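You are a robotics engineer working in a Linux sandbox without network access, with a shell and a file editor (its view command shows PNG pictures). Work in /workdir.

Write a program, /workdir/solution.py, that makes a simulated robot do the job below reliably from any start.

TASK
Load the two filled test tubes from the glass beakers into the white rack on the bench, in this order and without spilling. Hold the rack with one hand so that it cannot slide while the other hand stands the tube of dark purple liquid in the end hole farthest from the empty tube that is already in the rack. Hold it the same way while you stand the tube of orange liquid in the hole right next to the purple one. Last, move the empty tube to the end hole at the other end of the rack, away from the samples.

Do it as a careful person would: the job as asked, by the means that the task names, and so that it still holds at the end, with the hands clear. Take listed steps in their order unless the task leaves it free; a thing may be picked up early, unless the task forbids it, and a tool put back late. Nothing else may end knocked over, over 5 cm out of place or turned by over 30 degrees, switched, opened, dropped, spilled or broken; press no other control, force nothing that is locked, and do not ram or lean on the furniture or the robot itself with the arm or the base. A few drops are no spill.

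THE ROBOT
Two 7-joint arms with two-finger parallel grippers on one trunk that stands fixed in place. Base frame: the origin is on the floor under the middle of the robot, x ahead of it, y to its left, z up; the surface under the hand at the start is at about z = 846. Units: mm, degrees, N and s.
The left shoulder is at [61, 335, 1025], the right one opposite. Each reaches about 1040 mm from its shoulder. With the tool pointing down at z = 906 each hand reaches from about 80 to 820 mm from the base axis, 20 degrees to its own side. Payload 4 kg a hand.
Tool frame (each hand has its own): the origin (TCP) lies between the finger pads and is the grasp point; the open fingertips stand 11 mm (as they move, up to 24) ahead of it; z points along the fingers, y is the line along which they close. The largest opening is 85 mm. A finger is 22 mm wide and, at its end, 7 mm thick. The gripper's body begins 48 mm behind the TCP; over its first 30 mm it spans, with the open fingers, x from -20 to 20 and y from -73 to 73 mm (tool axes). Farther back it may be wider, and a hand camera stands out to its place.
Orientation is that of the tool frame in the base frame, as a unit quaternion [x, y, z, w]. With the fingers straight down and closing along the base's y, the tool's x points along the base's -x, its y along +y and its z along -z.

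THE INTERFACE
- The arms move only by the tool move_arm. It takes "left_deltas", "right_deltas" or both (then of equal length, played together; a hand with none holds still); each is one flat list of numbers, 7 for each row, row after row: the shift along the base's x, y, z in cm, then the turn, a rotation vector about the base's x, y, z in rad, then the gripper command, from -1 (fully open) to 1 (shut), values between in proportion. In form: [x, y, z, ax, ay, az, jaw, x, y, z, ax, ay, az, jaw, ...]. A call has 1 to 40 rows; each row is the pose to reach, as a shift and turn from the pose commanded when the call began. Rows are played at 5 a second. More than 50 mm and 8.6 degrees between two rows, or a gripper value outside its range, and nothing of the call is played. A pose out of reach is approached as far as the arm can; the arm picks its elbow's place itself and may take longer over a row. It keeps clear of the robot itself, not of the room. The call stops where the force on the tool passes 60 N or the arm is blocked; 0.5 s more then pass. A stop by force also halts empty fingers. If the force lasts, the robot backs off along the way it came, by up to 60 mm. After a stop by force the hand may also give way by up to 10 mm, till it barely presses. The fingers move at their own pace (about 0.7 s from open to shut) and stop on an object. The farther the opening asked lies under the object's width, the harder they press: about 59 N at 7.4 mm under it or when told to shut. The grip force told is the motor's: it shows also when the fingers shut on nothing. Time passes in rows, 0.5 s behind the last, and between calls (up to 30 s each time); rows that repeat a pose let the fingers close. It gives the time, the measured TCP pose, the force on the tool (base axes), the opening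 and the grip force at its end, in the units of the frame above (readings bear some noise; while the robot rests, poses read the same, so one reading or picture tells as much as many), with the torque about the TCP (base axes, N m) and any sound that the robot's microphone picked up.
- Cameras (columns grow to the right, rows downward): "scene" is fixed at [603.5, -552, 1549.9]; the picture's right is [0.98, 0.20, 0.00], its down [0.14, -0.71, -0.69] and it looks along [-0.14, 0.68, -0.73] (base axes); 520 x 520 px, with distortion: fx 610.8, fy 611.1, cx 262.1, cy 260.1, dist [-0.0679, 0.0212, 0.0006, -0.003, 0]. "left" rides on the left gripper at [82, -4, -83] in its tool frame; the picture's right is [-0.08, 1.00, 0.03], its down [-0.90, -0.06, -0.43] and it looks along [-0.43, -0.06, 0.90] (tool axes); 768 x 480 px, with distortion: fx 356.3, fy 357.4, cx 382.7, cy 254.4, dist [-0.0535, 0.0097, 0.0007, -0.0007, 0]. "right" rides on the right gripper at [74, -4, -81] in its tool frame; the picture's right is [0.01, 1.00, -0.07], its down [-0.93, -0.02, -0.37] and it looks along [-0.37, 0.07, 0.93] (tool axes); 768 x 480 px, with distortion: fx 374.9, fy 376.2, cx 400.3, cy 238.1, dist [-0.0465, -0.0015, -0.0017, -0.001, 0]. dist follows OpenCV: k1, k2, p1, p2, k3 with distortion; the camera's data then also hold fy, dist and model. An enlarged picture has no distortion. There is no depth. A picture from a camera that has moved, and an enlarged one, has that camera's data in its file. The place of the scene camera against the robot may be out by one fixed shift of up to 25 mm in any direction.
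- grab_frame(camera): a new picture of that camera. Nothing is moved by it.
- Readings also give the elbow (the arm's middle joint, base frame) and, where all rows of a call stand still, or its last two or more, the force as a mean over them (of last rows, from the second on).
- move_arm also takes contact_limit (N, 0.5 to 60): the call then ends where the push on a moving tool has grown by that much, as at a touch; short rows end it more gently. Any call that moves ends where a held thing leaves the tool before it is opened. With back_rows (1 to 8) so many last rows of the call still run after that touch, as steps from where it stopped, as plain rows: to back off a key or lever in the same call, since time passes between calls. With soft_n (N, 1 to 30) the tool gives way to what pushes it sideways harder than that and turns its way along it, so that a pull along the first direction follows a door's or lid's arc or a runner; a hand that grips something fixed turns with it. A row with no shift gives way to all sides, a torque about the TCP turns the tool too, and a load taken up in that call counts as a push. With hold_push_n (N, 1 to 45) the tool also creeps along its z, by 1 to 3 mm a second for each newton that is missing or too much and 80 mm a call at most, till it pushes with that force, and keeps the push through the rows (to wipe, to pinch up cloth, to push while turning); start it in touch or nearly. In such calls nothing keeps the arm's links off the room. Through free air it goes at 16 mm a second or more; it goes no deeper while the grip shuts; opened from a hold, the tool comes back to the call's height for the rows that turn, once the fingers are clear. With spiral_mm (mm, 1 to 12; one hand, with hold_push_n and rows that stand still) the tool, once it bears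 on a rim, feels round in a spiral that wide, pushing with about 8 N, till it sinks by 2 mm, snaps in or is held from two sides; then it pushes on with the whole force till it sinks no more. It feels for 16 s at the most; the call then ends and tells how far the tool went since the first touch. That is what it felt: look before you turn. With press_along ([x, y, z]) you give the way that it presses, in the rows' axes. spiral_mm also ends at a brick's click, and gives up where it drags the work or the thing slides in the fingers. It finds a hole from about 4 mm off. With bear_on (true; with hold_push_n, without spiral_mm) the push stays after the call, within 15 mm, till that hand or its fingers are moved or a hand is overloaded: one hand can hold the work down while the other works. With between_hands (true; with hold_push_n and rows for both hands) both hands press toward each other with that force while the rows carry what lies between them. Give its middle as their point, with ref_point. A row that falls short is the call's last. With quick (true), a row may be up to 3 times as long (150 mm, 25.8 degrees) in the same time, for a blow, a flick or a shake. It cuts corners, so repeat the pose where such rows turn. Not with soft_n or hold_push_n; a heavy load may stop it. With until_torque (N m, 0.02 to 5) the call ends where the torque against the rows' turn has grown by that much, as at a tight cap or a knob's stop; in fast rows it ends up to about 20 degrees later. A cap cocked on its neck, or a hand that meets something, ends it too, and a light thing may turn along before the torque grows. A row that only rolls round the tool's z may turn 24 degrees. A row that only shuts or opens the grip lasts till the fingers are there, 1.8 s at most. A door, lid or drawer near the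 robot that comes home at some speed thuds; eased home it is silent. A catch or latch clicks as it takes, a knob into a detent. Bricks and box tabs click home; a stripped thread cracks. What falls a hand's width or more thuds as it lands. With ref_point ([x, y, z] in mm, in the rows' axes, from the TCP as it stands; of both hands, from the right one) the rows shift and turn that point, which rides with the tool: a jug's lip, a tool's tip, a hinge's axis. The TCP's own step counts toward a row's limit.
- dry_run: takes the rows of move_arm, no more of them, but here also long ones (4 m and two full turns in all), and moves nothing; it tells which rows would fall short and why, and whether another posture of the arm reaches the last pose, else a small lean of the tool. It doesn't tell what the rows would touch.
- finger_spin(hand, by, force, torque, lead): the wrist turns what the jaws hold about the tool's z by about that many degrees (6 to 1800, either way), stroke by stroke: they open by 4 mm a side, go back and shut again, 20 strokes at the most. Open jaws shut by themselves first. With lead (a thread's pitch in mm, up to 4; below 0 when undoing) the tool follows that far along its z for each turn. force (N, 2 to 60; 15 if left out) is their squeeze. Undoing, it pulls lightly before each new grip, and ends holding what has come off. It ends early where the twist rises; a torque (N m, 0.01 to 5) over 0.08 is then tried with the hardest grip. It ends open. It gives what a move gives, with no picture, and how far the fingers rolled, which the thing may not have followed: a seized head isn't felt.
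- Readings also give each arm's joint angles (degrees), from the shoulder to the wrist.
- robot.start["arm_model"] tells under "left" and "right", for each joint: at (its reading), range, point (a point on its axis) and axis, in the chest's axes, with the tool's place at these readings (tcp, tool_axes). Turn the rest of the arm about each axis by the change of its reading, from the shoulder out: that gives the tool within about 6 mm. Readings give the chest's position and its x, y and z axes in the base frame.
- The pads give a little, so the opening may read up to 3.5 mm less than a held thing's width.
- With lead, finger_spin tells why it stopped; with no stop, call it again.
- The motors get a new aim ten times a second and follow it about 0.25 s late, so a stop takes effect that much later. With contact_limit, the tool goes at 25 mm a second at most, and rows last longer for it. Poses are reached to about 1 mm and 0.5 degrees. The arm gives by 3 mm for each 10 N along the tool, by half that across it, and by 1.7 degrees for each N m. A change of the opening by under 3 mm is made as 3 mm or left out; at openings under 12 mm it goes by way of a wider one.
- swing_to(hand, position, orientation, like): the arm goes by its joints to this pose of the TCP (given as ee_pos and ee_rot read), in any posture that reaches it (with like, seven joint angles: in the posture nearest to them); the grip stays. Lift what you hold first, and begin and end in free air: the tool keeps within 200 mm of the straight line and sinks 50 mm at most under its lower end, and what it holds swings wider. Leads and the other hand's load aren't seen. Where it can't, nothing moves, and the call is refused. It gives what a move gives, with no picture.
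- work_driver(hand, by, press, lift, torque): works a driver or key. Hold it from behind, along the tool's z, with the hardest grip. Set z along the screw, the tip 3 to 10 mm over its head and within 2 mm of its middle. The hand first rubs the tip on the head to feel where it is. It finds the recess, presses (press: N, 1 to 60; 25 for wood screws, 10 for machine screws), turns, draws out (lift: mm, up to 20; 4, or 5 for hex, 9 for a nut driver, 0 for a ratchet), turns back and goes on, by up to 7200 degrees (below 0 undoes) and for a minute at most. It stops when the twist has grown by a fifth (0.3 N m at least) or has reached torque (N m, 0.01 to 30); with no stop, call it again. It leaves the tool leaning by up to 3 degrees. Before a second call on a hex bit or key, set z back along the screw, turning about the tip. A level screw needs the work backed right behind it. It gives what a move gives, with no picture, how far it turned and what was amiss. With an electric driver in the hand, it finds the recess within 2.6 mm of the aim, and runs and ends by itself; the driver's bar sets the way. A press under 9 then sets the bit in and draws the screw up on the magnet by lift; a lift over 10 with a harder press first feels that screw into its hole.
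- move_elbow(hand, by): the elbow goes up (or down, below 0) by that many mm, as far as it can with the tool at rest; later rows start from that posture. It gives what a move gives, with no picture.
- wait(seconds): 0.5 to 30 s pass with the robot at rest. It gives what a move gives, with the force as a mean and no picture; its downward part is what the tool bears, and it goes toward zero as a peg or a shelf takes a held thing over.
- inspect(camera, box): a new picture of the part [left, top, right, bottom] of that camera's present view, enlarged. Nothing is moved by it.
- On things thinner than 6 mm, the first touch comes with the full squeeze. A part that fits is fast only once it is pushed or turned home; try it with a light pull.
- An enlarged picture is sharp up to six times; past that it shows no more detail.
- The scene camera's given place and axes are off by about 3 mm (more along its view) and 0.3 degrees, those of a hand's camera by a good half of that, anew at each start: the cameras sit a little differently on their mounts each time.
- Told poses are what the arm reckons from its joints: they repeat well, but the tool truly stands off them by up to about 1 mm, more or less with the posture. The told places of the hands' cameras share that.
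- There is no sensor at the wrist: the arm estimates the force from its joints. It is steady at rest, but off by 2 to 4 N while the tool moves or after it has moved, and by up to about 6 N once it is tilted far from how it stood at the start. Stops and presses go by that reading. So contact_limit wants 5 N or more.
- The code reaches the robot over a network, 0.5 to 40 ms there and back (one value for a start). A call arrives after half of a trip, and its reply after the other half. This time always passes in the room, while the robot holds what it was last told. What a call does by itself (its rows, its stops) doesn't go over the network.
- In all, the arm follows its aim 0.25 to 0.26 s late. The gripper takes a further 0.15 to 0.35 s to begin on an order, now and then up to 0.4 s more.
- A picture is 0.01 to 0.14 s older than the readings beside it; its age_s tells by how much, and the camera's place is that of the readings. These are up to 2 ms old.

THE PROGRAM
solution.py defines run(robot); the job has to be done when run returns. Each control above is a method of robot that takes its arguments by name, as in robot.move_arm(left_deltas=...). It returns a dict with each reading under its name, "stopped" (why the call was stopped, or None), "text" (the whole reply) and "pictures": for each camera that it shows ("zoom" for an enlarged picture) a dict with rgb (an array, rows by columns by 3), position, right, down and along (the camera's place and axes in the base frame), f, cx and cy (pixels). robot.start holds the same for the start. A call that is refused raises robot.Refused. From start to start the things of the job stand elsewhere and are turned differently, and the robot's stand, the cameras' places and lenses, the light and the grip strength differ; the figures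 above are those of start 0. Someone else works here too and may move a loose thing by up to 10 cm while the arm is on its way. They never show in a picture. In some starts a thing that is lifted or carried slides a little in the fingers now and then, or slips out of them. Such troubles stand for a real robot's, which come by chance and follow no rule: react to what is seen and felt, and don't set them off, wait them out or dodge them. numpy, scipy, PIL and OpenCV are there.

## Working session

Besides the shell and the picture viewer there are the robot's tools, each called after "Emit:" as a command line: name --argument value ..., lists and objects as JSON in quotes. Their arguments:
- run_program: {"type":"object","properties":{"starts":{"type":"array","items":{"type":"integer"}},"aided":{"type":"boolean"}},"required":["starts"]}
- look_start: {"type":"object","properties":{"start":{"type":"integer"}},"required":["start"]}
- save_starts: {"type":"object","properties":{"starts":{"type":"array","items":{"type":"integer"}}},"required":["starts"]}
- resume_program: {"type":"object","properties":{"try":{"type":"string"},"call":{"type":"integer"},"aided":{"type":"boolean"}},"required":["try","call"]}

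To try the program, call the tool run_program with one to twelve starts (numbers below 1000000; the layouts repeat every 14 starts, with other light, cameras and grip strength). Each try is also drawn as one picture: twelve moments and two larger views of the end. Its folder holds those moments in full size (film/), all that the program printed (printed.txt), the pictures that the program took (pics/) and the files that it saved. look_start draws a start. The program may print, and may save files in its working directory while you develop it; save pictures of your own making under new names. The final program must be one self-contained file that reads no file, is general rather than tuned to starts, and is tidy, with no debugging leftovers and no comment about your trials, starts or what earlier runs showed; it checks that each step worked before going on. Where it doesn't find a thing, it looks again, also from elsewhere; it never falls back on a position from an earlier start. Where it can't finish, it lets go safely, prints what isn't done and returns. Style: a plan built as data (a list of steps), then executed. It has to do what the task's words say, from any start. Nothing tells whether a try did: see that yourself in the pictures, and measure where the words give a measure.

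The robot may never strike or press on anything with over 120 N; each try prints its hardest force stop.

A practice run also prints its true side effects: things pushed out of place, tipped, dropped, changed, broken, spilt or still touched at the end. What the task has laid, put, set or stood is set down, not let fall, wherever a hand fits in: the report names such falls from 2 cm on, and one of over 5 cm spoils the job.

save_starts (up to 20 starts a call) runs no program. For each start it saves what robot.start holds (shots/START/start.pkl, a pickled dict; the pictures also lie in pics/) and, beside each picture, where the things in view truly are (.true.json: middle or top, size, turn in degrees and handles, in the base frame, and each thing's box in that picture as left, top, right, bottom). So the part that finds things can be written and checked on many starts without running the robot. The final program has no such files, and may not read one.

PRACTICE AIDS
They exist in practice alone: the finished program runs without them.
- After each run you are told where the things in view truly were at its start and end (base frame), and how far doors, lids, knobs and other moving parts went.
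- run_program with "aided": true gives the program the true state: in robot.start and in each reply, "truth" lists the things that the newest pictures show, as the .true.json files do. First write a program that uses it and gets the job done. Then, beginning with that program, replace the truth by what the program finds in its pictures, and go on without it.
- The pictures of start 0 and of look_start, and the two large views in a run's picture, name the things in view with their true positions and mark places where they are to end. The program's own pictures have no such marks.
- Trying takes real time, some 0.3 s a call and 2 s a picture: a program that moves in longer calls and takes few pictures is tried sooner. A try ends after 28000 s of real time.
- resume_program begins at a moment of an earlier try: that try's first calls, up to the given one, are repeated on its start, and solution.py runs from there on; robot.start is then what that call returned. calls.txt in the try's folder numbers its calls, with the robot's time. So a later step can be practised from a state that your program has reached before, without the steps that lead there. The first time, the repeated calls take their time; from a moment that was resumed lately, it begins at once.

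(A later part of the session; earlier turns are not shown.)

View /workdir/runs/006_start3/film.png

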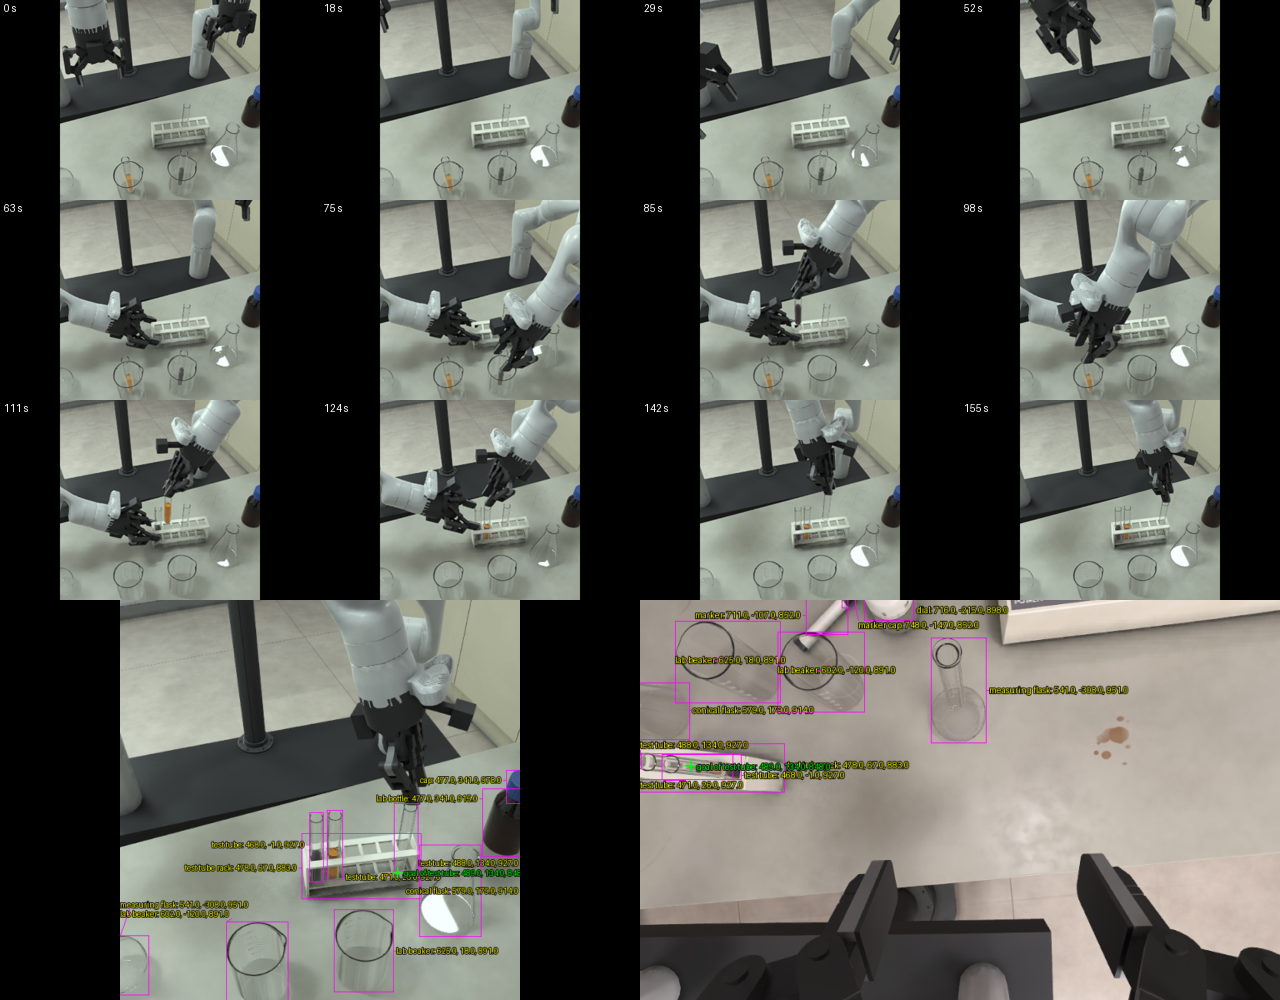

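Emit:
run_program --starts '[0,1,2,4,5,6,7,8,10,11,12,13]' --aided true

```text
start 0: the program ran to its end; ended at 53 s after 28 calls; force stops 0; side effects: none; picture: runs/007_start0/film.png
truly, at the start (base frame, mm): test tube rack middle [479.0, -27.0, 886.0], turned 176.0 degrees; test tube middle [691.0, -35.0, 929.0], turned -90.0 degrees; first rack hole top [548.0, -32.0, 850.0], turned 176.0 degrees; test tube middle [658.0, -172.0, 929.0], turned -90.0 degrees; second rack hole top [520.0, -30.0, 850.0], turned 176.0 degrees; test tube middle [465.0, -26.0, 929.0], turned 176.0 degrees; sixth rack hole top [411.0, -22.0, 850.0], turned 176.0 degrees; cap middle [566.0, -355.0, 982.0], turned -26.0 degrees; conical flask middle [641.0, 180.0, 918.0], turned -36.0 degrees; lab bottle middle [566.0, -355.0, 918.0], turned -26.0 degrees; lab beaker middle [691.0, -33.0, 893.0], turned -90.0 degrees; lab beaker middle [658.0, -170.0, 893.0], turned -90.0 degrees; cap middle [838.0, -20.0, 982.0], turned -30.0 degrees
truly, at the end (base frame, mm): test tube rack middle [479.0, -27.0, 886.0], turned 176.0 degrees; test tube middle [691.0, -35.0, 929.0], turned -90.0 degrees; first rack hole top [548.0, -32.0, 850.0], turned 176.0 degrees; test tube middle [658.0, -172.0, 929.0], turned -90.0 degrees; second rack hole top [520.0, -30.0, 850.0], turned 176.0 degrees; test tube middle [465.0, -26.0, 929.0], turned 176.0 degrees; sixth rack hole top [411.0, -22.0, 850.0], turned 176.0 degrees; cap middle [566.0, -355.0, 982.0], turned -26.0 degrees; lab bottle middle [566.0, -355.0, 918.0], turned -26.0 degrees; conical flask middle [641.0, 180.0, 918.0], turned -36.0 degrees; stirring rod middle [455.0, 562.0, 850.0], turned -124.0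 degrees; bottle cap middle [728.0, 548.0, 1002.0], turned -108.0 degrees; lab beaker middle [658.0, -170.0, 893.0], turned -90.0 degrees
truly, parts that move: distiller power switch turns from 0 (shut) to 50 (open) degrees: -0 at the start, -0 to -0 on the way, -0 at the end; dial turns from 0 (shut) to 355 (open) degrees: 0 at the start, 0 to 0 on the way, 0 at the end; first heat key slides from 0 (shut) to 2 (open) mm: -0 at the start, -0 to -0 on the way, -0 at the end
not done: hold the rack there is no clear route for the left hand

start 1: the program ran to its end; ended at 112 s after 65 calls; force stops 0; side effects: tube rack is still touched; tube is still touched; picture: runs/007_start1/film.png
truly, at the start (base frame, mm): test tube rack middle [443.0, 152.0, 776.0], turned 32.0 degrees; test tube middle [695.0, -15.0, 814.0], turned -89.0 degrees; first rack hole top [392.0, 120.0, 745.0], turned 32.0 degrees; test tube middle [671.0, -136.0, 814.0], turned -89.0 degrees; second rack hole top [412.0, 133.0, 745.0], turned 32.0 degrees; test tube middle [453.0, 159.0, 814.0], turned 32.0 degrees; sixth rack hole top [494.0, 185.0, 745.0], turned 32.0 degrees; wash bottle middle [710.0, 243.0, 832.0], turned -118.0 degrees; lab beaker middle [670.0, -135.0, 785.0], turned -89.0 degrees; conical flask middle [663.0, 94.0, 806.0], turned -98.0 degrees; stirring rod middle [407.0, 490.0, 744.0], turned -98.0 degrees; lab beaker middle [695.0, -14.0, 785.0], turned -89.0 degrees; sample bottle middle [706.0, 476.0, 813.0], turned -101.0 degrees; bottle cap middle [676.0, 577.0, 881.0], turned -90.0 degrees; dial middle [756.0, -226.0, 784.0], turned to 0.0 degrees (shut 0.0, open 355.0)
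truly, at the end (base frame, mm): test tube rack middle [443.0, 152.0, 776.0], turned 32.0 degrees; test tube middle [392.0, 120.0, 814.0], turned -88.0 degrees; first rack hole top [392.0, 119.0, 745.0], turned 32.0 degrees; test tube middle [671.0, -137.0, 921.0], turned -88.0 degrees; second rack hole top [413.0, 132.0, 745.0], turned 32.0 degrees; test tube middle [453.0, 158.0, 814.0], turned 32.0 degrees; sixth rack hole top [494.0, 184.0, 745.0], turned 32.0 degrees; conical flask middle [663.0, 94.0, 806.0], turned -98.0 degrees; lab beaker middle [670.0, -135.0, 785.0], turned -89.0 degrees; wash bottle middle [710.0, 243.0, 832.0], turned -118.0 degrees; dial middle [756.0, -226.0, 784.0], turned to 0.0 degrees (shut 0.0, open 355.0); lab beaker middle [695.0, -14.0, 785.0], turned -89.0 degrees; kitchen timer middle [756.0, -226.0, 756.0], turned -82.0 degrees; marker middle [819.0, -147.0, 748.0], turned 52.0 degrees; marker cap middle [857.0, -177.0, 748.0], turned 52.0 degrees; distiller power switch middle [741.0, -389.0, 827.0], turned to -0.0 degrees (shut 0.0, open 50.0)
truly, parts that move: dial turns from 0 (shut) to 355 (open) degrees: 0 at the start, 0 to 0 on the way, 0 at the end; distiller power switch turns from 0 (shut) to 50 (open) degrees: -0 at the start, -0 to -0 on the way, -0 at the end; first heat key slides from 0 (shut) to 1 (open) mm: -0 at the start, -0 to -0 on the way, -0 at the end; stop volume dial turns from 0 (shut) to 120 (open) degrees: 0 at the start, 0 to 0 on the way, 0 at the end
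not done: stand the orange tube next to it there is no clear route for the right hand

start 2: the program ran to its end; ended at 162 s after 96 calls; force stops 0; side effects: none; picture: runs/007_start2/film.png
truly, at the start (base frame, mm): test tube rack middle [403.0, 45.0, 892.0], turned -1.0 degrees; test tube middle [660.0, -32.0, 935.0], turned -83.0 degrees; first rack hole top [334.0, 45.0, 856.0], turned -1.0 degrees; test tube middle [645.0, -173.0, 935.0], turned -83.0 degrees; second rack hole top [361.0, 45.0, 856.0], turned -1.0 degrees; test tube middle [417.0, 45.0, 936.0], turned -1.0 degrees; sixth rack hole top [472.0, 44.0, 856.0], turned -1.0 degrees; cap middle [583.0, -376.0, 988.0], turned -22.0 degrees; lab beaker middle [644.0, -171.0, 899.0], turned -83.0 degrees; lab bottle middle [583.0, -376.0, 924.0], turned -22.0 degrees; lab beaker middle [659.0, -30.0, 899.0], turned -83.0 degrees; dial middle [731.0, -264.0, 904.0], turned to 0.0 degrees (shut 0.0, open 355.0); conical flask middle [612.0, 180.0, 923.0], turned -21.0 degrees; kitchen timer middle [731.0, -264.0, 871.0], turned -84.0 degrees; marker middle [764.0, -154.0, 860.0], turned 61.0 degrees; cap middle [830.0, -78.0, 988.0], turned -135.0 degrees
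truly, at the end (base frame, mm): test tube rack middle [402.0, 45.0, 892.0], turned -1.0 degrees; test tube middle [333.0, 45.0, 936.0], turned -121.0 degrees; first rack hole top [333.0, 46.0, 856.0], turned -1.0 degrees; test tube middle [360.0, 45.0, 936.0], turned -78.0 degrees; second rack hole top [361.0, 45.0, 856.0], turned -1.0 degrees; test tube middle [472.0, 43.0, 936.0], turned 2.0 degrees; sixth rack hole top [471.0, 43.0, 856.0], turned -1.0 degrees; conical flask middle [612.0, 180.0, 923.0], turned -21.0 degrees; lab beaker middle [659.0, -30.0, 899.0], turned -83.0 degrees; cap middle [779.0, 78.0, 988.0], turned -83.0 degrees; lab beaker middle [644.0, -171.0, 899.0], turned -83.0 degrees; lab bottle middle [779.0, 78.0, 924.0], turned -83.0 degrees; bottle cap middle [612.0, 551.0, 1005.0], turned -110.0 degrees; cap middle [830.0, -78.0, 988.0], turned -135.0 degrees; stirring rod middle [354.0, 502.0, 856.0], turned -58.0 degrees; marker middle [764.0, -154.0, 860.0], turned 61.0 degrees
truly, parts that move: dial turns from 0 (shut) to 355 (open) degrees: 0 at the start, 0 to 0 on the way, 0 at the end; distiller power switch turns from 0 (shut) to 50 (open) degrees: -0 at the start, -0 to -0 on the way, -0 at the end

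start 4: the program ran to its end; ended at 173 s after 99 calls; force stops 0; side effects: none; picture: runs/007_start4/film.png
truly, at the start (base frame, mm): test tube rack middle [469.0, 46.0, 780.0], turned 100.0 degrees; test tube middle [656.0, -178.0, 818.0], turned -96.0 degrees; first rack hole top [479.0, -14.0, 749.0], turned 100.0 degrees; test tube middle [617.0, -295.0, 818.0], turned -96.0 degrees; second rack hole top [475.0, 10.0, 749.0], turned 100.0 degrees; test tube middle [467.0, 57.0, 818.0], turned 100.0 degrees; sixth rack hole top [459.0, 105.0, 749.0], turned 100.0 degrees; cap middle [545.0, -186.0, 870.0], turned 22.0 degrees; lab bottle middle [545.0, -186.0, 811.0], turned 22.0 degrees; lab beaker middle [617.0, -294.0, 792.0], turned -96.0 degrees; lab beaker middle [656.0, -177.0, 792.0], turned -96.0 degrees; measuring cylinder middle [629.0, -42.0, 866.0], turned -171.0 degrees; bottle cap middle [733.0, 321.0, 888.0], turned -118.0 degrees; stirring rod middle [515.0, 315.0, 748.0], turned -51.0 degrees; bottle cap middle [703.0, 410.0, 888.0], turned -146.0 degrees; sample bottle middle [733.0, 321.0, 819.0], turned -118.0 degrees
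truly, at the end (base frame, mm): test tube rack middle [470.0, 46.0, 780.0], turned 100.0 degrees; test tube middle [481.0, -15.0, 818.0], turned -90.0 degrees; first rack hole top [480.0, -13.0, 749.0], turned 100.0 degrees; test tube middle [477.0, 9.0, 818.0], turned -100.0 degrees; second rack hole top [476.0, 11.0, 749.0], turned 100.0 degrees; test tube middle [461.0, 105.0, 818.0], turned 102.0 degrees; sixth rack hole top [459.0, 105.0, 749.0], turned 100.0 degrees; measuring cylinder middle [629.0, -42.0, 866.0], turned -171.0 degrees; stirring rod middle [515.0, 315.0, 748.0], turned -51.0 degrees; conical flask middle [702.0, 41.0, 809.0], turned -129.0 degrees; cap middle [545.0, -186.0, 870.0], turned 22.0 degrees; lab bottle middle [545.0, -186.0, 811.0], turned 22.0 degrees; sample bottle middle [733.0, 321.0, 819.0], turned -118.0 degrees; lab beaker middle [656.0, -177.0, 792.0], turned -96.0 degrees; bottle cap middle [703.0, 410.0, 888.0], turned -146.0 degrees; sample bottle middle [703.0, 410.0, 819.0], turned -146.0 degrees
truly, parts that move: distiller power switch turns from 0 (shut) to 50 (open) degrees: -0 at the start, -0 to -0 on the way, -0 at the end; dial turns from 0 (shut) to 355 (open) degrees: 0 at the start, 0 to 0 on the way, 0 at the end; burette stopcock turns from 0 (shut) to 90 (open) degrees: 0 at the start, 0 to 0 on the way, 0 at the end

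start 5: the program ran to its end; ended at 54 s after 28 calls; force stops 0; side effects: none; picture: runs/007_start5/film.png
truly, at the start (base frame, mm): test tube rack middle [437.0, 81.0, 812.0], turned 117.0 degrees; test tube middle [633.0, -154.0, 852.0], turned -96.0 degrees; first rack hole top [465.0, 24.0, 779.0], turned 117.0 degrees; test tube middle [591.0, -277.0, 852.0], turned -96.0 degrees; second rack hole top [453.0, 47.0, 779.0], turned 117.0 degrees; test tube middle [431.0, 92.0, 852.0], turned 117.0 degrees; sixth rack hole top [408.0, 137.0, 779.0], turned 117.0 degrees; measuring flask middle [612.0, 203.0, 878.0], turned 168.0 degrees; stirring rod middle [456.0, 358.0, 779.0], turned -89.0 degrees; bottle cap middle [717.0, 361.0, 913.0], turned -78.0 degrees; bottle cap middle [683.0, 456.0, 913.0], turned -130.0 degrees; sample bottle middle [717.0, 361.0, 846.0], turned -78.0 degrees; sample bottle middle [683.0, 456.0, 846.0], turned -130.0 degrees; lab beaker middle [592.0, -275.0, 819.0], turned -96.0 degrees; lab beaker middle [633.0, -153.0, 819.0], turned -96.0 degrees; cap middle [754.0, -242.0, 900.0], turned 126.0 degrees
truly, at the end (base frame, mm): test tube rack middle [437.0, 81.0, 812.0], turned 117.0 degrees; test tube middle [633.0, -154.0, 852.0], turned -96.0 degrees; first rack hole top [465.0, 24.0, 779.0], turned 117.0 degrees; test tube middle [591.0, -277.0, 852.0], turned -96.0 degrees; second rack hole top [453.0, 47.0, 779.0], turned 117.0 degrees; test tube middle [431.0, 92.0, 852.0], turned 117.0 degrees; sixth rack hole top [408.0, 137.0, 779.0], turned 117.0 degrees; stirring rod middle [456.0, 358.0, 779.0], turned -89.0 degrees; bottle cap middle [683.0, 456.0, 913.0], turned -130.0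 degrees; measuring flask middle [612.0, 203.0, 878.0], turned 168.0 degrees; bottle cap middle [717.0, 361.0, 913.0], turned -78.0 degrees; lab beaker middle [592.0, -275.0, 819.0], turned -96.0 degrees; sample bottle middle [683.0, 456.0, 846.0], turned -130.0 degrees; dial middle [663.0, -382.0, 823.0], turned to 0.0 degrees (shut 0.0, open 355.0); sample bottle middle [717.0, 361.0, 846.0], turned -78.0 degrees; distiller power switch middle [633.0, -548.0, 866.0], turned to -0.0 degrees (shut 0.0, open 50.0)
truly, parts that move: dial turns from 0 (shut) to 355 (open) degrees: 0 at the start, 0 to 0 on the way, 0 at the end; distiller power switch turns from 0 (shut) to 50 (open) degrees: -0 at the start, -0 to -0 on the way, -0 at the end
not done: hold the rack there is no clear route for the left hand

start 6: the program ran to its end; ended at 50 s after 28 calls; force stops 0; side effects: none; picture: runs/007_start6/film.png
truly, at the start (base frame, mm): test tube rack middle [421.0, 38.0, 871.0], turned 129.0 degrees; test tube middle [623.0, -49.0, 914.0], turned -92.0 degrees; first rack hole top [463.0, -15.0, 836.0], turned 129.0 degrees; test tube middle [586.0, -183.0, 914.0], turned -92.0 degrees; second rack hole top [446.0, 6.0, 836.0], turned 129.0 degrees; test tube middle [413.0, 49.0, 914.0], turned 129.0 degrees; sixth rack hole top [379.0, 91.0, 836.0], turned 129.0 degrees; lab beaker middle [587.0, -182.0, 881.0], turned -92.0 degrees; conical flask middle [656.0, 90.0, 905.0], turned -48.0 degrees; lab beaker middle [623.0, -47.0, 881.0], turned -92.0 degrees; cap middle [767.0, 36.0, 966.0], turned 164.0 degrees; dial middle [692.0, -351.0, 880.0], turned to 0.0 degrees (shut 0.0, open 355.0); marker middle [714.0, -179.0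, 839.0], turned 28.0 degrees; distiller power switch middle [648.0, -472.0, 929.0], turned to -0.0 degrees (shut 0.0, open 50.0); kitchen timer middle [692.0, -351.0, 849.0], turned -126.0 degrees; lab bottle middle [767.0, 36.0, 902.0], turned 164.0 degrees
truly, at the end (base frame, mm): test tube rack middle [421.0, 38.0, 871.0], turned 129.0 degrees; test tube middle [623.0, -49.0, 914.0], turned -92.0 degrees; first rack hole top [463.0, -15.0, 836.0], turned 129.0 degrees; test tube middle [586.0, -183.0, 914.0], turned -92.0 degrees; second rack hole top [446.0, 6.0, 836.0], turned 129.0 degrees; test tube middle [413.0, 49.0, 914.0], turned 129.0 degrees; sixth rack hole top [379.0, 91.0, 836.0], turned 129.0 degrees; bottle cap middle [677.0, 521.0, 1001.0], turned -84.0 degrees; distiller power switch middle [648.0, -472.0, 929.0], turned to -0.0 degrees (shut 0.0, open 50.0); bottle cap middle [640.0, 614.0, 1001.0], turned -107.0 degrees; lab beaker middle [587.0, -182.0, 881.0], turned -92.0 degrees; sample bottle middle [677.0, 521.0, 919.0], turned -84.0 degrees; stirring rod middle [429.0, 586.0, 835.0], turned -141.0 degrees; dial middle [692.0, -351.0, 880.0], turned to 0.0 degrees (shut 0.0, open 355.0); first heat key middle [640.0, -559.0, 918.0], slid to -0.0 (shut 0.0, open 2.0)
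truly, parts that move: dial turns from 0 (shut) to 355 (open) degrees: 0 at the start, 0 to 0 on the way, 0 at the end; distiller power switch turns from 0 (shut) to 50 (open) degrees: -0 at the start, -0 to -0 on the way, -0 at the end; first heat key slides from 0 (shut) to 2 (open) mm: -0 at the start, -0 to -0 on the way, -0 at the end
not done: hold the rack there is no clear route for the left hand

start 7: the program ran to its end; ended at 53 s after 28 calls; force stops 0; side effects: none; picture: runs/007_start7/film.png
truly, at the start (base frame, mm): test tube rack middle [463.0, -96.0, 892.0], turned -155.0 degrees; test tube middle [638.0, -151.0, 936.0], turned -97.0 degrees; first rack hole top [526.0, -66.0, 856.0], turned -155.0 degrees; test tube middle [590.0, -285.0, 936.0], turned -97.0 degrees; second rack hole top [501.0, -78.0, 856.0], turned -155.0 degrees; test tube middle [450.0, -102.0, 937.0], turned -155.0 degrees; sixth rack hole top [400.0, -125.0, 856.0], turned -155.0 degrees; lab beaker middle [590.0, -283.0, 900.0], turned -97.0 degrees; jar lid middle [707.0, -370.0, 947.0], turned -134.0 degrees; conical flask middle [644.0, -17.0, 934.0], turned -137.0 degrees; lab beaker middle [638.0, -149.0, 900.0], turned -97.0 degrees; bead jar middle [707.0, -370.0, 902.0], turned -134.0 degrees; dial middle [646.0, -511.0, 906.0], turned to 0.0 degrees (shut 0.0, open 355.0); distiller power switch middle [629.0, -585.0, 952.0], turned to -0.0 degrees (shut 0.0, open 50.0); kitchen timer middle [646.0, -511.0, 871.0], turned -140.0 degrees; marker middle [771.0, -313.0, 860.0], turned 29.0 degrees
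truly, at the end (base frame, mm): test tube rack middle [463.0, -96.0, 892.0], turned -155.0 degrees; test tube middle [638.0, -151.0, 936.0], turned -97.0 degrees; first rack hole top [526.0, -66.0, 856.0], turned -155.0 degrees; test tube middle [590.0, -285.0, 936.0], turned -97.0 degrees; second rack hole top [501.0, -78.0, 856.0], turned -155.0 degrees; test tube middle [450.0, -102.0, 937.0], turned -155.0 degrees; sixth rack hole top [400.0, -125.0, 856.0], turned -155.0 degrees; lab beaker middle [590.0, -283.0, 900.0], turned -97.0 degrees; bottle cap middle [748.0, 426.0, 1015.0], turned -135.0 degrees; stirring rod middle [388.0, 527.0, 856.0], turned -93.0 degrees; jar lid middle [707.0, -370.0, 947.0], turned -134.0 degrees; bottle cap middle [731.0, 536.0, 1015.0], turned -77.0 degrees; distiller power switch middle [629.0, -585.0, 952.0], turned to -0.0 degrees (shut 0.0, open 50.0); dial middle [646.0, -511.0, 906.0], turned to 0.0 degrees (shut 0.0, open 355.0); lab beaker middle [638.0, -149.0, 900.0], turned -97.0 degrees; sample bottle middle [748.0, 426.0, 936.0], turned -135.0 degrees
truly, parts that move: dial turns from 0 (shut) to 355 (open) degrees: 0 at the start, 0 to 0 on the way, 0 at the end; distiller power switch turns from 0 (shut) to 50 (open) degrees: -0 at the start, -0 to -0 on the way, -0 at the end
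not done: hold the rack there is no clear route for the left hand

start 8: the program ran to its end; ended at 48 s after 27 calls; force stops 0; side effects: none; picture: runs/007_start8/film.png
truly, at the start (base frame, mm): test tube rack middle [536.0, 177.0, 797.0], turned -18.0 degrees; test tube middle [649.0, -115.0, 837.0], turned -91.0 degrees; first rack hole top [477.0, 197.0, 766.0], turned -18.0 degrees; test tube middle [619.0, -237.0, 837.0], turned -91.0 degrees; second rack hole top [501.0, 189.0, 766.0], turned -18.0 degrees; test tube middle [547.0, 173.0, 837.0], turned -18.0 degrees; sixth rack hole top [594.0, 158.0, 766.0], turned -18.0 degrees; measuring cylinder middle [613.0, 272.0, 880.0], turned -57.0 degrees; bottle cap middle [699.0, 401.0, 914.0], turned -85.0 degrees; lab beaker middle [619.0, -235.0, 810.0], turned -91.0 degrees; lab beaker middle [649.0, -113.0, 810.0], turned -91.0 degrees; bottle cap middle [666.0, 488.0, 914.0], turned -141.0 degrees; conical flask middle [598.0, 57.0, 834.0], turned -56.0 degrees; sample bottle middle [699.0, 401.0, 840.0], turned -85.0 degrees; stirring rod middle [381.0, 475.0, 765.0], turned -90.0 degrees; sample bottle middle [666.0, 488.0, 840.0], turned -141.0 degrees
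truly, at the end (base frame, mm): test tube rack middle [536.0, 177.0, 797.0], turned -18.0 degrees; test tube middle [649.0, -115.0, 837.0], turned -91.0 degrees; first rack hole top [477.0, 197.0, 766.0], turned -18.0 degrees; test tube middle [619.0, -237.0, 837.0], turned -91.0 degrees; second rack hole top [501.0, 189.0, 766.0], turned -18.0 degrees; test tube middle [547.0, 173.0, 837.0], turned -18.0 degrees; sixth rack hole top [594.0, 158.0, 766.0], turned -18.0 degrees; measuring cylinder middle [613.0, 272.0, 880.0], turned -57.0 degrees; bottle cap middle [699.0, 401.0, 914.0], turned -85.0 degrees; bottle cap middle [666.0, 488.0, 914.0], turned -141.0 degrees; conical flask middle [598.0, 57.0, 834.0], turned -56.0 degrees; lab beaker middle [649.0, -113.0, 810.0], turned -91.0 degrees; stirring rod middle [381.0, 475.0, 765.0], turned -90.0 degrees; lab beaker middle [619.0, -235.0, 810.0], turned -91.0 degrees; sample bottle middle [699.0, 401.0, 840.0], turned -85.0 degrees; sample bottle middle [666.0, 488.0, 840.0], turned -141.0 degrees
truly, parts that move: distiller power switch turns from 0 (shut) to 50 (open) degrees: -0 at the start, -0 to -0 on the way, -0 at the end; dial turns from 0 (shut) to 355 (open) degrees: 0 at the start, 0 to 0 on the way, 0 at the end; first heat key slides from 0 (shut) to 1 (open) mm: -0 at the start, -0 to -0 on the way, -0 at the end
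not done: hold the rack there is no room to hold the rack

start 10: the program ran to its end; ended at 57 s after 30 calls; force stops 0; side effects: none; picture: runs/007_start10/film.png
truly, at the start (base frame, mm): test tube rack middle [393.0, 20.0, 811.0], turned -179.0 degrees; test tube middle [631.0, -58.0, 851.0], turned -89.0 degrees; first rack hole top [456.0, 21.0, 779.0], turned -179.0 degrees; test tube middle [604.0, -184.0, 851.0], turned -89.0 degrees; second rack hole top [431.0, 21.0, 779.0], turned -179.0 degrees; test tube middle [381.0, 20.0, 851.0], turned -179.0 degrees; sixth rack hole top [331.0, 19.0, 779.0], turned -179.0 degrees; lab beaker middle [604.0, -182.0, 818.0], turned -89.0 degrees; conical flask middle [676.0, 121.0, 844.0], turned -69.0 degrees; bottle cap middle [639.0, 454.0, 912.0], turned -31.0 degrees; stirring rod middle [390.0, 445.0, 778.0], turned -62.0 degrees; dial middle [662.0, -349.0, 823.0], turned to 0.0 degrees (shut 0.0, open 355.0); lab beaker middle [631.0, -56.0, 818.0], turned -89.0 degrees; sample bottle middle [639.0, 454.0, 846.0], turned -31.0 degrees; kitchen timer middle [662.0, -349.0, 792.0], turned -116.0 degrees
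truly, at the end (base frame, mm): test tube rack middle [393.0, 20.0, 811.0], turned -179.0 degrees; test tube middle [631.0, -58.0, 851.0], turned -89.0 degrees; first rack hole top [456.0, 21.0, 779.0], turned -179.0 degrees; test tube middle [604.0, -184.0, 851.0], turned -89.0 degrees; second rack hole top [431.0, 21.0, 779.0], turned -179.0 degrees; test tube middle [381.0, 20.0, 851.0], turned -179.0 degrees; sixth rack hole top [331.0, 19.0, 779.0], turned -179.0 degrees; bottle cap middle [639.0, 454.0, 912.0], turned -31.0 degrees; bottle cap middle [623.0, 550.0, 912.0], turned -83.0 degrees; stirring rod middle [390.0, 445.0, 778.0], turned -62.0 degrees; sample bottle middle [639.0, 454.0, 846.0], turned -31.0 degrees; distiller power switch middle [676.0, -447.0, 865.0], turned to -0.0 degrees (shut 0.0, open 50.0); lab beaker middle [604.0, -182.0, 818.0], turned -89.0 degrees; dial middle [662.0, -349.0, 823.0], turned to 0.0 degrees (shut 0.0, open 355.0); sample bottle middle [623.0, 550.0, 846.0], turned -83.0 degrees; kitchen timer middle [662.0, -349.0, 792.0], turned -116.0 degrees
truly, parts that move: dial turns from 0 (shut) to 355 (open) degrees: 0 at the start, 0 to 0 on the way, 0 at the end; distiller power switch turns from 0 (shut) to 50 (open) degrees: -0 at the start, -0 to -0 on the way, -0 at the end; first heat key slides from 0 (shut) to 1 (open) mm: -0 at the start, -0 to -0 on the way, -0 at the end; stop volume dial turns from 0 (shut) to 120 (open) degrees: 0 at the start, 0 to 0 on the way, 0 at the end
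not done: hold the rack there is no clear route for the left hand

start 11: the program ran to its end; ended at 153 s after 96 calls; force stops 0; side effects: none; picture: runs/007_start11/film.png
truly, at the start (base frame, mm): test tube rack middle [376.0, 160.0, 891.0], turned -98.0 degrees; test tube middle [648.0, 17.0, 935.0], turned -84.0 degrees; first rack hole top [386.0, 229.0, 855.0], turned -98.0 degrees; test tube middle [630.0, -125.0, 935.0], turned -84.0 degrees; second rack hole top [382.0, 202.0, 855.0], turned -98.0 degrees; test tube middle [374.0, 147.0, 936.0], turned -98.0 degrees; sixth rack hole top [366.0, 91.0, 855.0], turned -98.0 degrees; cap middle [563.0, -267.0, 989.0], turned -43.0 degrees; lab beaker middle [630.0, -123.0, 898.0], turned -84.0 degrees; lab bottle middle [563.0, -267.0, 924.0], turned -43.0 degrees; lab beaker middle [648.0, 19.0, 898.0], turned -84.0 degrees; conical flask middle [674.0, 161.0, 923.0], turned -109.0 degrees; dial middle [716.0, -209.0, 899.0], turned to 0.0 degrees (shut 0.0, open 355.0); bottle cap middle [636.0, 596.0, 1013.0], turned -48.0 degrees
truly, at the end (base frame, mm): test tube rack middle [376.0, 161.0, 891.0], turned -98.0 degrees; test tube middle [386.0, 232.0, 936.0], turned -105.0 degrees; first rack hole top [386.0, 230.0, 855.0], turned -98.0 degrees; test tube middle [383.0, 204.0, 936.0], turned 14.0 degrees; second rack hole top [382.0, 202.0, 855.0], turned -98.0 degrees; test tube middle [368.0, 90.0, 936.0], turned -96.0 degrees; sixth rack hole top [367.0, 91.0, 855.0], turned -98.0 degrees; cap middle [563.0, -267.0, 989.0], turned -43.0 degrees; lab beaker middle [648.0, 19.0, 898.0], turned -84.0 degrees; lab bottle middle [563.0, -267.0, 924.0], turned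 -43.0 degrees; conical flask middle [674.0, 161.0, 923.0], turned -109.0 degrees; lab beaker middle [630.0, -123.0, 898.0], turned -84.0 degrees
truly, parts that move: dial turns from 0 (shut) to 355 (open) degrees: 0 at the start, 0 to 0 on the way, 0 at the end; distiller power switch turns from 0 (shut) to 50 (open) degrees: -0 at the start, -0 to -0 on the way, -0 at the end; first heat key slides from 0 (shut) to 2 (open) mm: -0 at the start, -0 to -0 on the way, -0 at the end

start 12: the program ran to its end; ended at 53 s after 28 calls; force stops 0; side effects: none; picture: runs/007_start12/film.png
truly, at the start (base frame, mm): test tube rack middle [537.0, 177.0, 791.0], turned -62.0 degrees; test tube middle [690.0, -81.0, 831.0], turned -90.0 degrees; first rack hole top [508.0, 231.0, 759.0], turned -62.0 degrees; test tube middle [662.0, -205.0, 831.0], turned -90.0 degrees; second rack hole top [519.0, 209.0, 759.0], turned -62.0 degrees; test tube middle [543.0, 166.0, 831.0], turned -62.0 degrees; sixth rack hole top [566.0, 122.0, 759.0], turned -62.0 degrees; bottle cap middle [710.0, 425.0, 902.0], turned -77.0 degrees; bottle cap middle [677.0, 527.0, 902.0], turned -86.0 degrees; sample bottle middle [710.0, 425.0, 831.0], turned -77.0 degrees; stirring rod middle [438.0, 489.0, 759.0], turned -80.0 degrees; sample bottle middle [677.0, 527.0, 831.0], turned -86.0 degrees; bottle cap middle [718.0, 623.0, 902.0], turned -80.0 degrees; lab beaker middle [662.0, -203.0, 802.0], turned -90.0 degrees; lab beaker middle [690.0, -80.0, 802.0], turned -90.0 degrees; sample bottle middle [718.0, 623.0, 831.0], turned -80.0 degrees
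truly, at the end (base frame, mm): test tube rack middle [537.0, 177.0, 791.0], turned -62.0 degrees; test tube middle [690.0, -81.0, 831.0], turned -90.0 degrees; first rack hole top [508.0, 231.0, 759.0], turned -62.0 degrees; test tube middle [662.0, -205.0, 831.0], turned -90.0 degrees; second rack hole top [519.0, 209.0, 759.0], turned -62.0 degrees; test tube middle [543.0, 166.0, 831.0], turned -62.0 degrees; sixth rack hole top [566.0, 122.0, 759.0], turned -62.0 degrees; bottle cap middle [710.0, 425.0, 902.0], turned -77.0 degrees; bottle cap middle [677.0, 527.0, 902.0], turned -86.0 degrees; stirring rod middle [438.0, 489.0, 759.0], turned -80.0 degrees; sample bottle middle [710.0, 425.0, 831.0], turned -77.0 degrees; sample bottle middle [677.0, 527.0, 831.0], turned -86.0 degrees; lab beaker middle [662.0, -203.0, 802.0], turned -90.0 degrees
truly, parts that move: distiller power switch turns from 0 (shut) to 50 (open) degrees: -0 at the start, -0 to -0 on the way, -0 at the end; dial turns from 0 (shut) to 355 (open) degrees: 0 at the start, 0 to 0 on the way, 0 at the end; first heat key slides from 0 (shut) to 1 (open) mm: -0 at the start, -0 to -0 on the way, -0 at the end; stop volume dial turns from 0 (shut) to 120 (open) degrees: 0 at the start, 0 to 0 on the way, 0 at the end
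not done: hold the rack there is no clear route for the left hand

start 13: the program ran to its end; ended at 82 s after 49 calls; force stops 0; side effects: tube rack is still touched; tube is still touched; picture: runs/007_start13/film.png
truly, at the start (base frame, mm): test tube rack middle [369.0, 148.0, 884.0], turned 19.0 degrees; test tube middle [611.0, -122.0, 928.0], turned -92.0 degrees; first rack hole top [304.0, 126.0, 848.0], turned 19.0 degrees; test tube middle [574.0, -258.0, 928.0], turned -92.0 degrees; second rack hole top [330.0, 135.0, 848.0], turned 19.0 degrees; test tube middle [382.0, 153.0, 928.0], turned 19.0 degrees; sixth rack hole top [435.0, 171.0, 848.0], turned 19.0 degrees; bottle cap middle [525.0, 363.0, 994.0], turned -122.0 degrees; spare bottle middle [525.0, 363.0, 921.0], turned -122.0 degrees; lab beaker middle [611.0, -120.0, 898.0], turned -92.0 degrees; bottle cap middle [649.0, 455.0, 994.0], turned -109.0 degrees; lab beaker middle [574.0, -256.0, 898.0], turned -92.0 degrees; cap middle [511.0, -405.0, 980.0], turned 49.0 degrees; conical flask middle [634.0, 115.0, 918.0], turned -114.0 degrees; sample bottle middle [649.0, 455.0, 921.0], turned -109.0 degrees; lab bottle middle [511.0, -405.0, 916.0], turned 49.0 degrees
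truly, at the end (base frame, mm): test tube rack middle [370.0, 148.0, 884.0], turned 19.0 degrees; test tube middle [611.0, -122.0, 1050.0], turned -92.0 degrees; first rack hole top [304.0, 126.0, 849.0], turned 19.0 degrees; test tube middle [574.0, -258.0, 928.0], turned -92.0 degrees; second rack hole top [330.0, 135.0, 848.0], turned 19.0 degrees; test tube middle [383.0, 152.0, 928.0], turned 18.0 degrees; sixth rack hole top [435.0, 170.0, 848.0], turned 19.0 degrees; conical flask middle [634.0, 115.0, 918.0], turned -114.0 degrees; spare bottle middle [525.0, 363.0, 921.0], turned -122.0 degrees; bottle cap middle [525.0, 363.0, 994.0], turned -122.0 degrees; lab beaker middle [611.0, -120.0, 898.0], turned -92.0 degrees; lab beaker middle [574.0, -256.0, 898.0], turned -92.0 degrees; kitchen timer middle [688.0, -370.0, 862.0], turned -83.0 degrees; lab bottle middle [511.0, -405.0, 916.0], turned 49.0 degrees; funnel middle [832.0, 292.0, 891.0], turned -125.0 degrees; wash bottle middle [876.0, 155.0, 953.0], turned 129.0 degrees
truly, parts that move: distiller power switch turns from 0 (shut) to 50 (open) degrees: -0 at the start, -0 to -0 on the way, -0 at the end; dial turns from 0 (shut) to 355 (open) degrees: 0 at the start, 0 to 0 on the way, 0 at the end
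not done: stand the purple tube in the far end hole there is no clear route for the right hand
```

```bash
cd /workdir && ls runs/007_start0/pics | head -8; for s in 0 1 5 8 13; do echo "--- $s"; grep -v '^ #' runs/007_start$s/log.txt | cut -c1-420 | tail -n +5; done
```

```text
000_left.json
000_left.png
000_right.json
000_right.png
000_scene.json
000_scene.png
007_left.json
007_left.png
--- 0
== hold the rack
holds ((0.136), 'left', ([393.58, -20.31, 916.02, -4.22, 40. , 0. ]), (0.03), [(0.005), (0.101)]) ((0.249), 'left', ([393.16, -20.28, 915.6 , -4.22, 50. , 0. ]), (0.201), [(0.004), (0.043)]) ((0.533), 'left', ([394.07, -20.35, 916.36, -4.22, 30. , 0. ]), (0.0), [(0.010), (0.523)]) ((0.555), 'left', ([ 394.33, -20.37, 916.5 , -184.22, -25. , 0. ]), (0.507), [(0.004), (0.043)])
route right 0.445 [[ 439.95 -69.4 1201.92 45.07 42.06 -0.19] [ 439.95 -69.4 1201.92 45.07 42.06 -0.19] [ 415.97 -173.64 1201.51 27.04 35.24 -0.12] [ 395.69 -261.78 1201.05 6.76 27.56 -0.03] [ 380. -330. 1200.9 0. 25. 0. ] [ 380. -330. 1200.9 0. 25. 0. ]]
route left 82.977 [[ 420.05 330.3 1201.72 29.92 40.01 0.18] [ 420.05 330.3 1201.72 29.92 40.01 0.18] [ 239.94 202.85 1115.44 16.26 40.01 0.11] [ 398.85 49.49 1018.37 0.9 40. 0.03] [ 393.58 -20.31 986.02 -4.22 40. 0. ] [ 393.58 -20.31 986.02 -4.22 40. 0. ]]
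FAIL there is no clear route for the left hand
cpu 19.528
--- 1
== hold the rack
holds ((0.638), 'left', ([ 506.02, 191.98, 802.93, -147.41, 40. , 0. ]), (0.031), [(0.004), (0.602)]) ((0.835), 'left', ([ 505.6 , 191.72, 803.27, -147.41, 30. , 0. ]), (0.0), [(0.004), (0.830)]) ((0.868), 'left', ([505.38, 191.58, 803.41, 32.59, -25. , 0. ]), (0.514), [(0.004), (0.348)]) ((1.175), 'left', ([504.91, 191.27, 803.61, 32.59, -15. , 0. ]), (0.567), [(0.004), (0.602)])
route right 0.444 [[ 439.85 -70.05 1098.15 45.16 41.97 -0.12] [ 439.85 -70.05 1098.15 45.16 41.97 -0.12] [ 415.91 -174.03 1097.3 27.09 35.18 -0.07] [ 395.71 -261.78 1096.34 6.77 27.55 -0.02] [ 380. -330. 1096.01 0. 25. 0. ] [ 380. -330. 1096.01 0. 25. 0. ]]
route left 0.622 [[ 419.6 329.9 1098. 30.12 39.99 -0.01] [ 419.6 329.9 1098. 30.12 39.99 -0.01] [ 454.17 274.73 1007.97 -40.89 39.99 -0.01] [ 477.44 237.59 906.69 -120.78 40. -0. ] [ 506.02 191.98 872.93 -147.41 40. 0. ] [ 506.02 191.98 872.93 -147.41 40. 0. ]]
seen Rack(x=(442.731), y=(151.348), z=(810.495), yaw=(32.535), scale=(0.926))
== stand the purple tube in the far end hole
way purple 0.004 Grip(tilt=20, lead=0) [693.7 -16.38 867.9 46.78 20. 0. ] [390.48 117.55 867.9 47.59 20. 0. ] right
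route right 0.839 [[ 380.1 -330.05 1095.96 -0.04 25.09 0.19] [ 380.1 -330.05 1095.96 -0.04 25.09 0.19] [ 448.97 -148.02 1030.73 18.69 23.05 0.11] [ 644.21 -65.89 957.36 39.76 20.76 0.03] [ 693.7 -16.38 932.9 46.78 20. 0. ] [ 693.7 -16.38 932.9 46.78 20. 0. ]]
mouth [695.8 -15.4 883.68] [695. -15. 883.68]
mouth2 [695.8 -15.4 883.68]
route right 1.000 [[ 694.65 -16.84 974.5 46.69 19.95 0.24] [ 694.65 -16.84 974.5 46.69 19.95 0.24] [ 504.28 -118.59 1051.01 47.05 19.97 0.14] [ 379.73 48.38 1051.01 47.45 19.99 0.04] [ 390.48 117.55 951.67 47.59 20. 0. ] [ 390.48 117.55 951.67 47.59 20. 0. ]]
seen Rack(x=(442.978), y=(151.467), z=(810.495), yaw=(32.306), scale=(0.926))
short 0.103
placed [392.36 119.95 883.68] [391.76 118.95 883.68]
== stand the orange tube next to it
way orange 0.618 Grip(tilt=12, lead=-4) [ 672.24 -134.24 868.11 38.11 12. 0. ] [414.45 133.45 868.11 32.59 12. 0. ] right
route right 0.558 [[ 390.83 117.9 933.1 47.66 20.15 0.04] [ 390.83 117.9 933.1 47.66 20.15 0.04] [ 503.39 17.04 933.1 43.84 16.89 0.02] [ 620.1 -87.53 933.11 39.54 13.22 0.01] [ 672.24 -134.24 933.11 38.11 12. 0. ] [ 672.24 -134.24 933.11 38.11 12. 0. ]]
mouth [ 671.2 -136.4 883.68] [ 670. -136. 883.68]
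mouth2 [ 671.2 -136.8 883.68]
route right 54.903 [[ 673.47 -135.07 974.8 37.93 12.06 0.17] [ 673.47 -135.07 1111.01 37.93 12.06 0.17] [ 447.51 -145.68 1111.01 35.79 12.04 0.1 ] [ 378.37 73.47 1111.01 33.39 12.01 0.03] [ 414.45 133.45 1111.01 32.59 12. 0. ] [ 414.45 133.45 951.89 32.59 12. 0. ]]
FAIL there is no clear route for the right hand
cpu 22.739
--- 5
== hold the rack
holds ((0.999), 'left', ([402.12, 150.48, 839.67, 116.47, -15. , 0. ]), (0.667), [(0.004), (0.327)]) ((1.127), 'left', ([401.87, 150.99, 839.46, 116.47, -25. , 0. ]), (0.934), [(0.004), (0.188)]) ((1.201), 'left', ([401.75, 151.22, 839.33, -63.53, 30. , 0. ]), (0.661), [(0.004), (0.535)]) ((1.553), 'left', ([401.64, 151.45, 839.17, 116.47, -35. , 0. ]), (1.439), [(0.004), (0.109)])
route right 0.444 [[ 440.15 -70. 1128.71 44.95 42.11 -0.04] [ 440.15 -70. 1128.71 44.95 42.11 -0.04] [ 416.09 -174. 1128.92 26.97 35.27 -0.02] [ 395.78 -261.8 1129.16 6.74 27.57 -0.01] [ 380. -330. 1129.24 0. 25. 0. ] [ 380. -330. 1129.24 0. 25. 0. ]]
route left 61.253 [[ 419.75 329.85 1128.66 29.93 39.94 0.13] [ 419.75 329.85 1128.66 29.93 39.94 0.13] [ 581.88 241.47 1144.24 64.55 17.97 0.08] [ 460.4 160.12 1144.24 103.49 -6.76 0.02] [ 402.12 150.48 909.67 116.47 -15. 0. ] [ 402.12 150.48 909.67 116.47 -15. 0. ]]
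FAIL there is no clear route for the left hand
cpu 19.907
--- 8
== hold the rack
holds ((55.442), 'right', ([461.36, 201.22, 825.55, -18.41, 68. , 0. ]), (0.910), [(0.511), (54.021)]) ((56.445), 'right', ([461.56, 201.15, 825.98, -18.41, 60. , 0. ]), (0.297), [(0.969), (55.179)]) ((58.701), 'right', ([461.71, 201.1 , 826.24, 161.59, -55. , 0. ]), (1.046), [(1.316), (56.338)]) ((111.321), 'right', ([462.07, 200.98, 826.69, 161.59, -45. , 0. ]), (0.679), [(52.959), (57.682)])
FAIL there is no room to hold the rack
cpu 16.584
--- 13
== hold the rack
holds ((0.269), 'left', ([ 449.69, 176.84, 913.57, -161.07, 30. , 0. ]), (0.022), [(0.004), (0.242)]) ((0.558), 'left', ([ 450.15, 177. , 913.23, -161.07, 40. , 0. ]), (0.422), [(0.004), (0.131)]) ((0.604), 'left', ([ 449.18, 176.66, 913.82, -161.07, 20. , 0. ]), (0.03), [(0.004), (0.569)]) ((0.672), 'left', ([449.44, 176.75, 913.71, 18.93, -25. , 0. ]), (0.507), [(0.004), (0.160)])
route right 0.444 [[ 440. -70.1 1200.95 45.17 42.02 -0.15] [ 440. -70.1 1200.95 45.17 42.02 -0.15] [ 416. -174.06 1199.71 27.1 35.21 -0.09] [ 395.75 -261.79 1198.32 6.78 27.55 -0.02] [ 380. -330. 1197.85 0. 25. 0. ] [ 380. -330. 1197.85 0. 25. 0. ]]
route left 0.107 [[ 420. 330.1 1201. 29.87 40.17 0.04] [ 420. 330.1 1201. 29.87 40.17 0.04] [ 431.87 268.8 1152.85 -46.51 36.1 0.02] [ 397.98 180.49 1152.85 -132.43 31.53 0.01] [ 449.69 176.84 983.57 -161.07 30. 0. ] [ 449.69 176.84 983.57 -161.07 30. 0. ]]
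seen Rack(x=(369.860), y=(147.996), z=(922.246), yaw=(18.649), scale=(1.058))
== stand the purple tube in the far end hole
way purple 0.004 Grip(tilt=28, lead=0) [ 610.61 -123.58 989.77 81.29 28. 0. ] [303.37 124.27 989.77 78.93 28. 0. ] right
route right 0.568 [[ 380.15 -329.75 1197.98 -0.12 24.98 0.03] [ 380.15 -329.75 1197.98 -0.12 24.98 0.03] [ 472.33 -247.28 1140.7 32.44 26.19 0.02] [ 558.44 -170.25 1092.85 69.07 27.55 0. ] [ 610.61 -123.58 1054.77 81.29 28. 0. ] [ 610.61 -123.58 1054.77 81.29 28. 0. ]]
mouth [ 611. -121. 1005.87] [ 611. -121. 1005.87]
mouth2 [ 611. -121. 1005.87]
route right inf None
FAIL there is no clear route for the right hand
cpu 18.227
```

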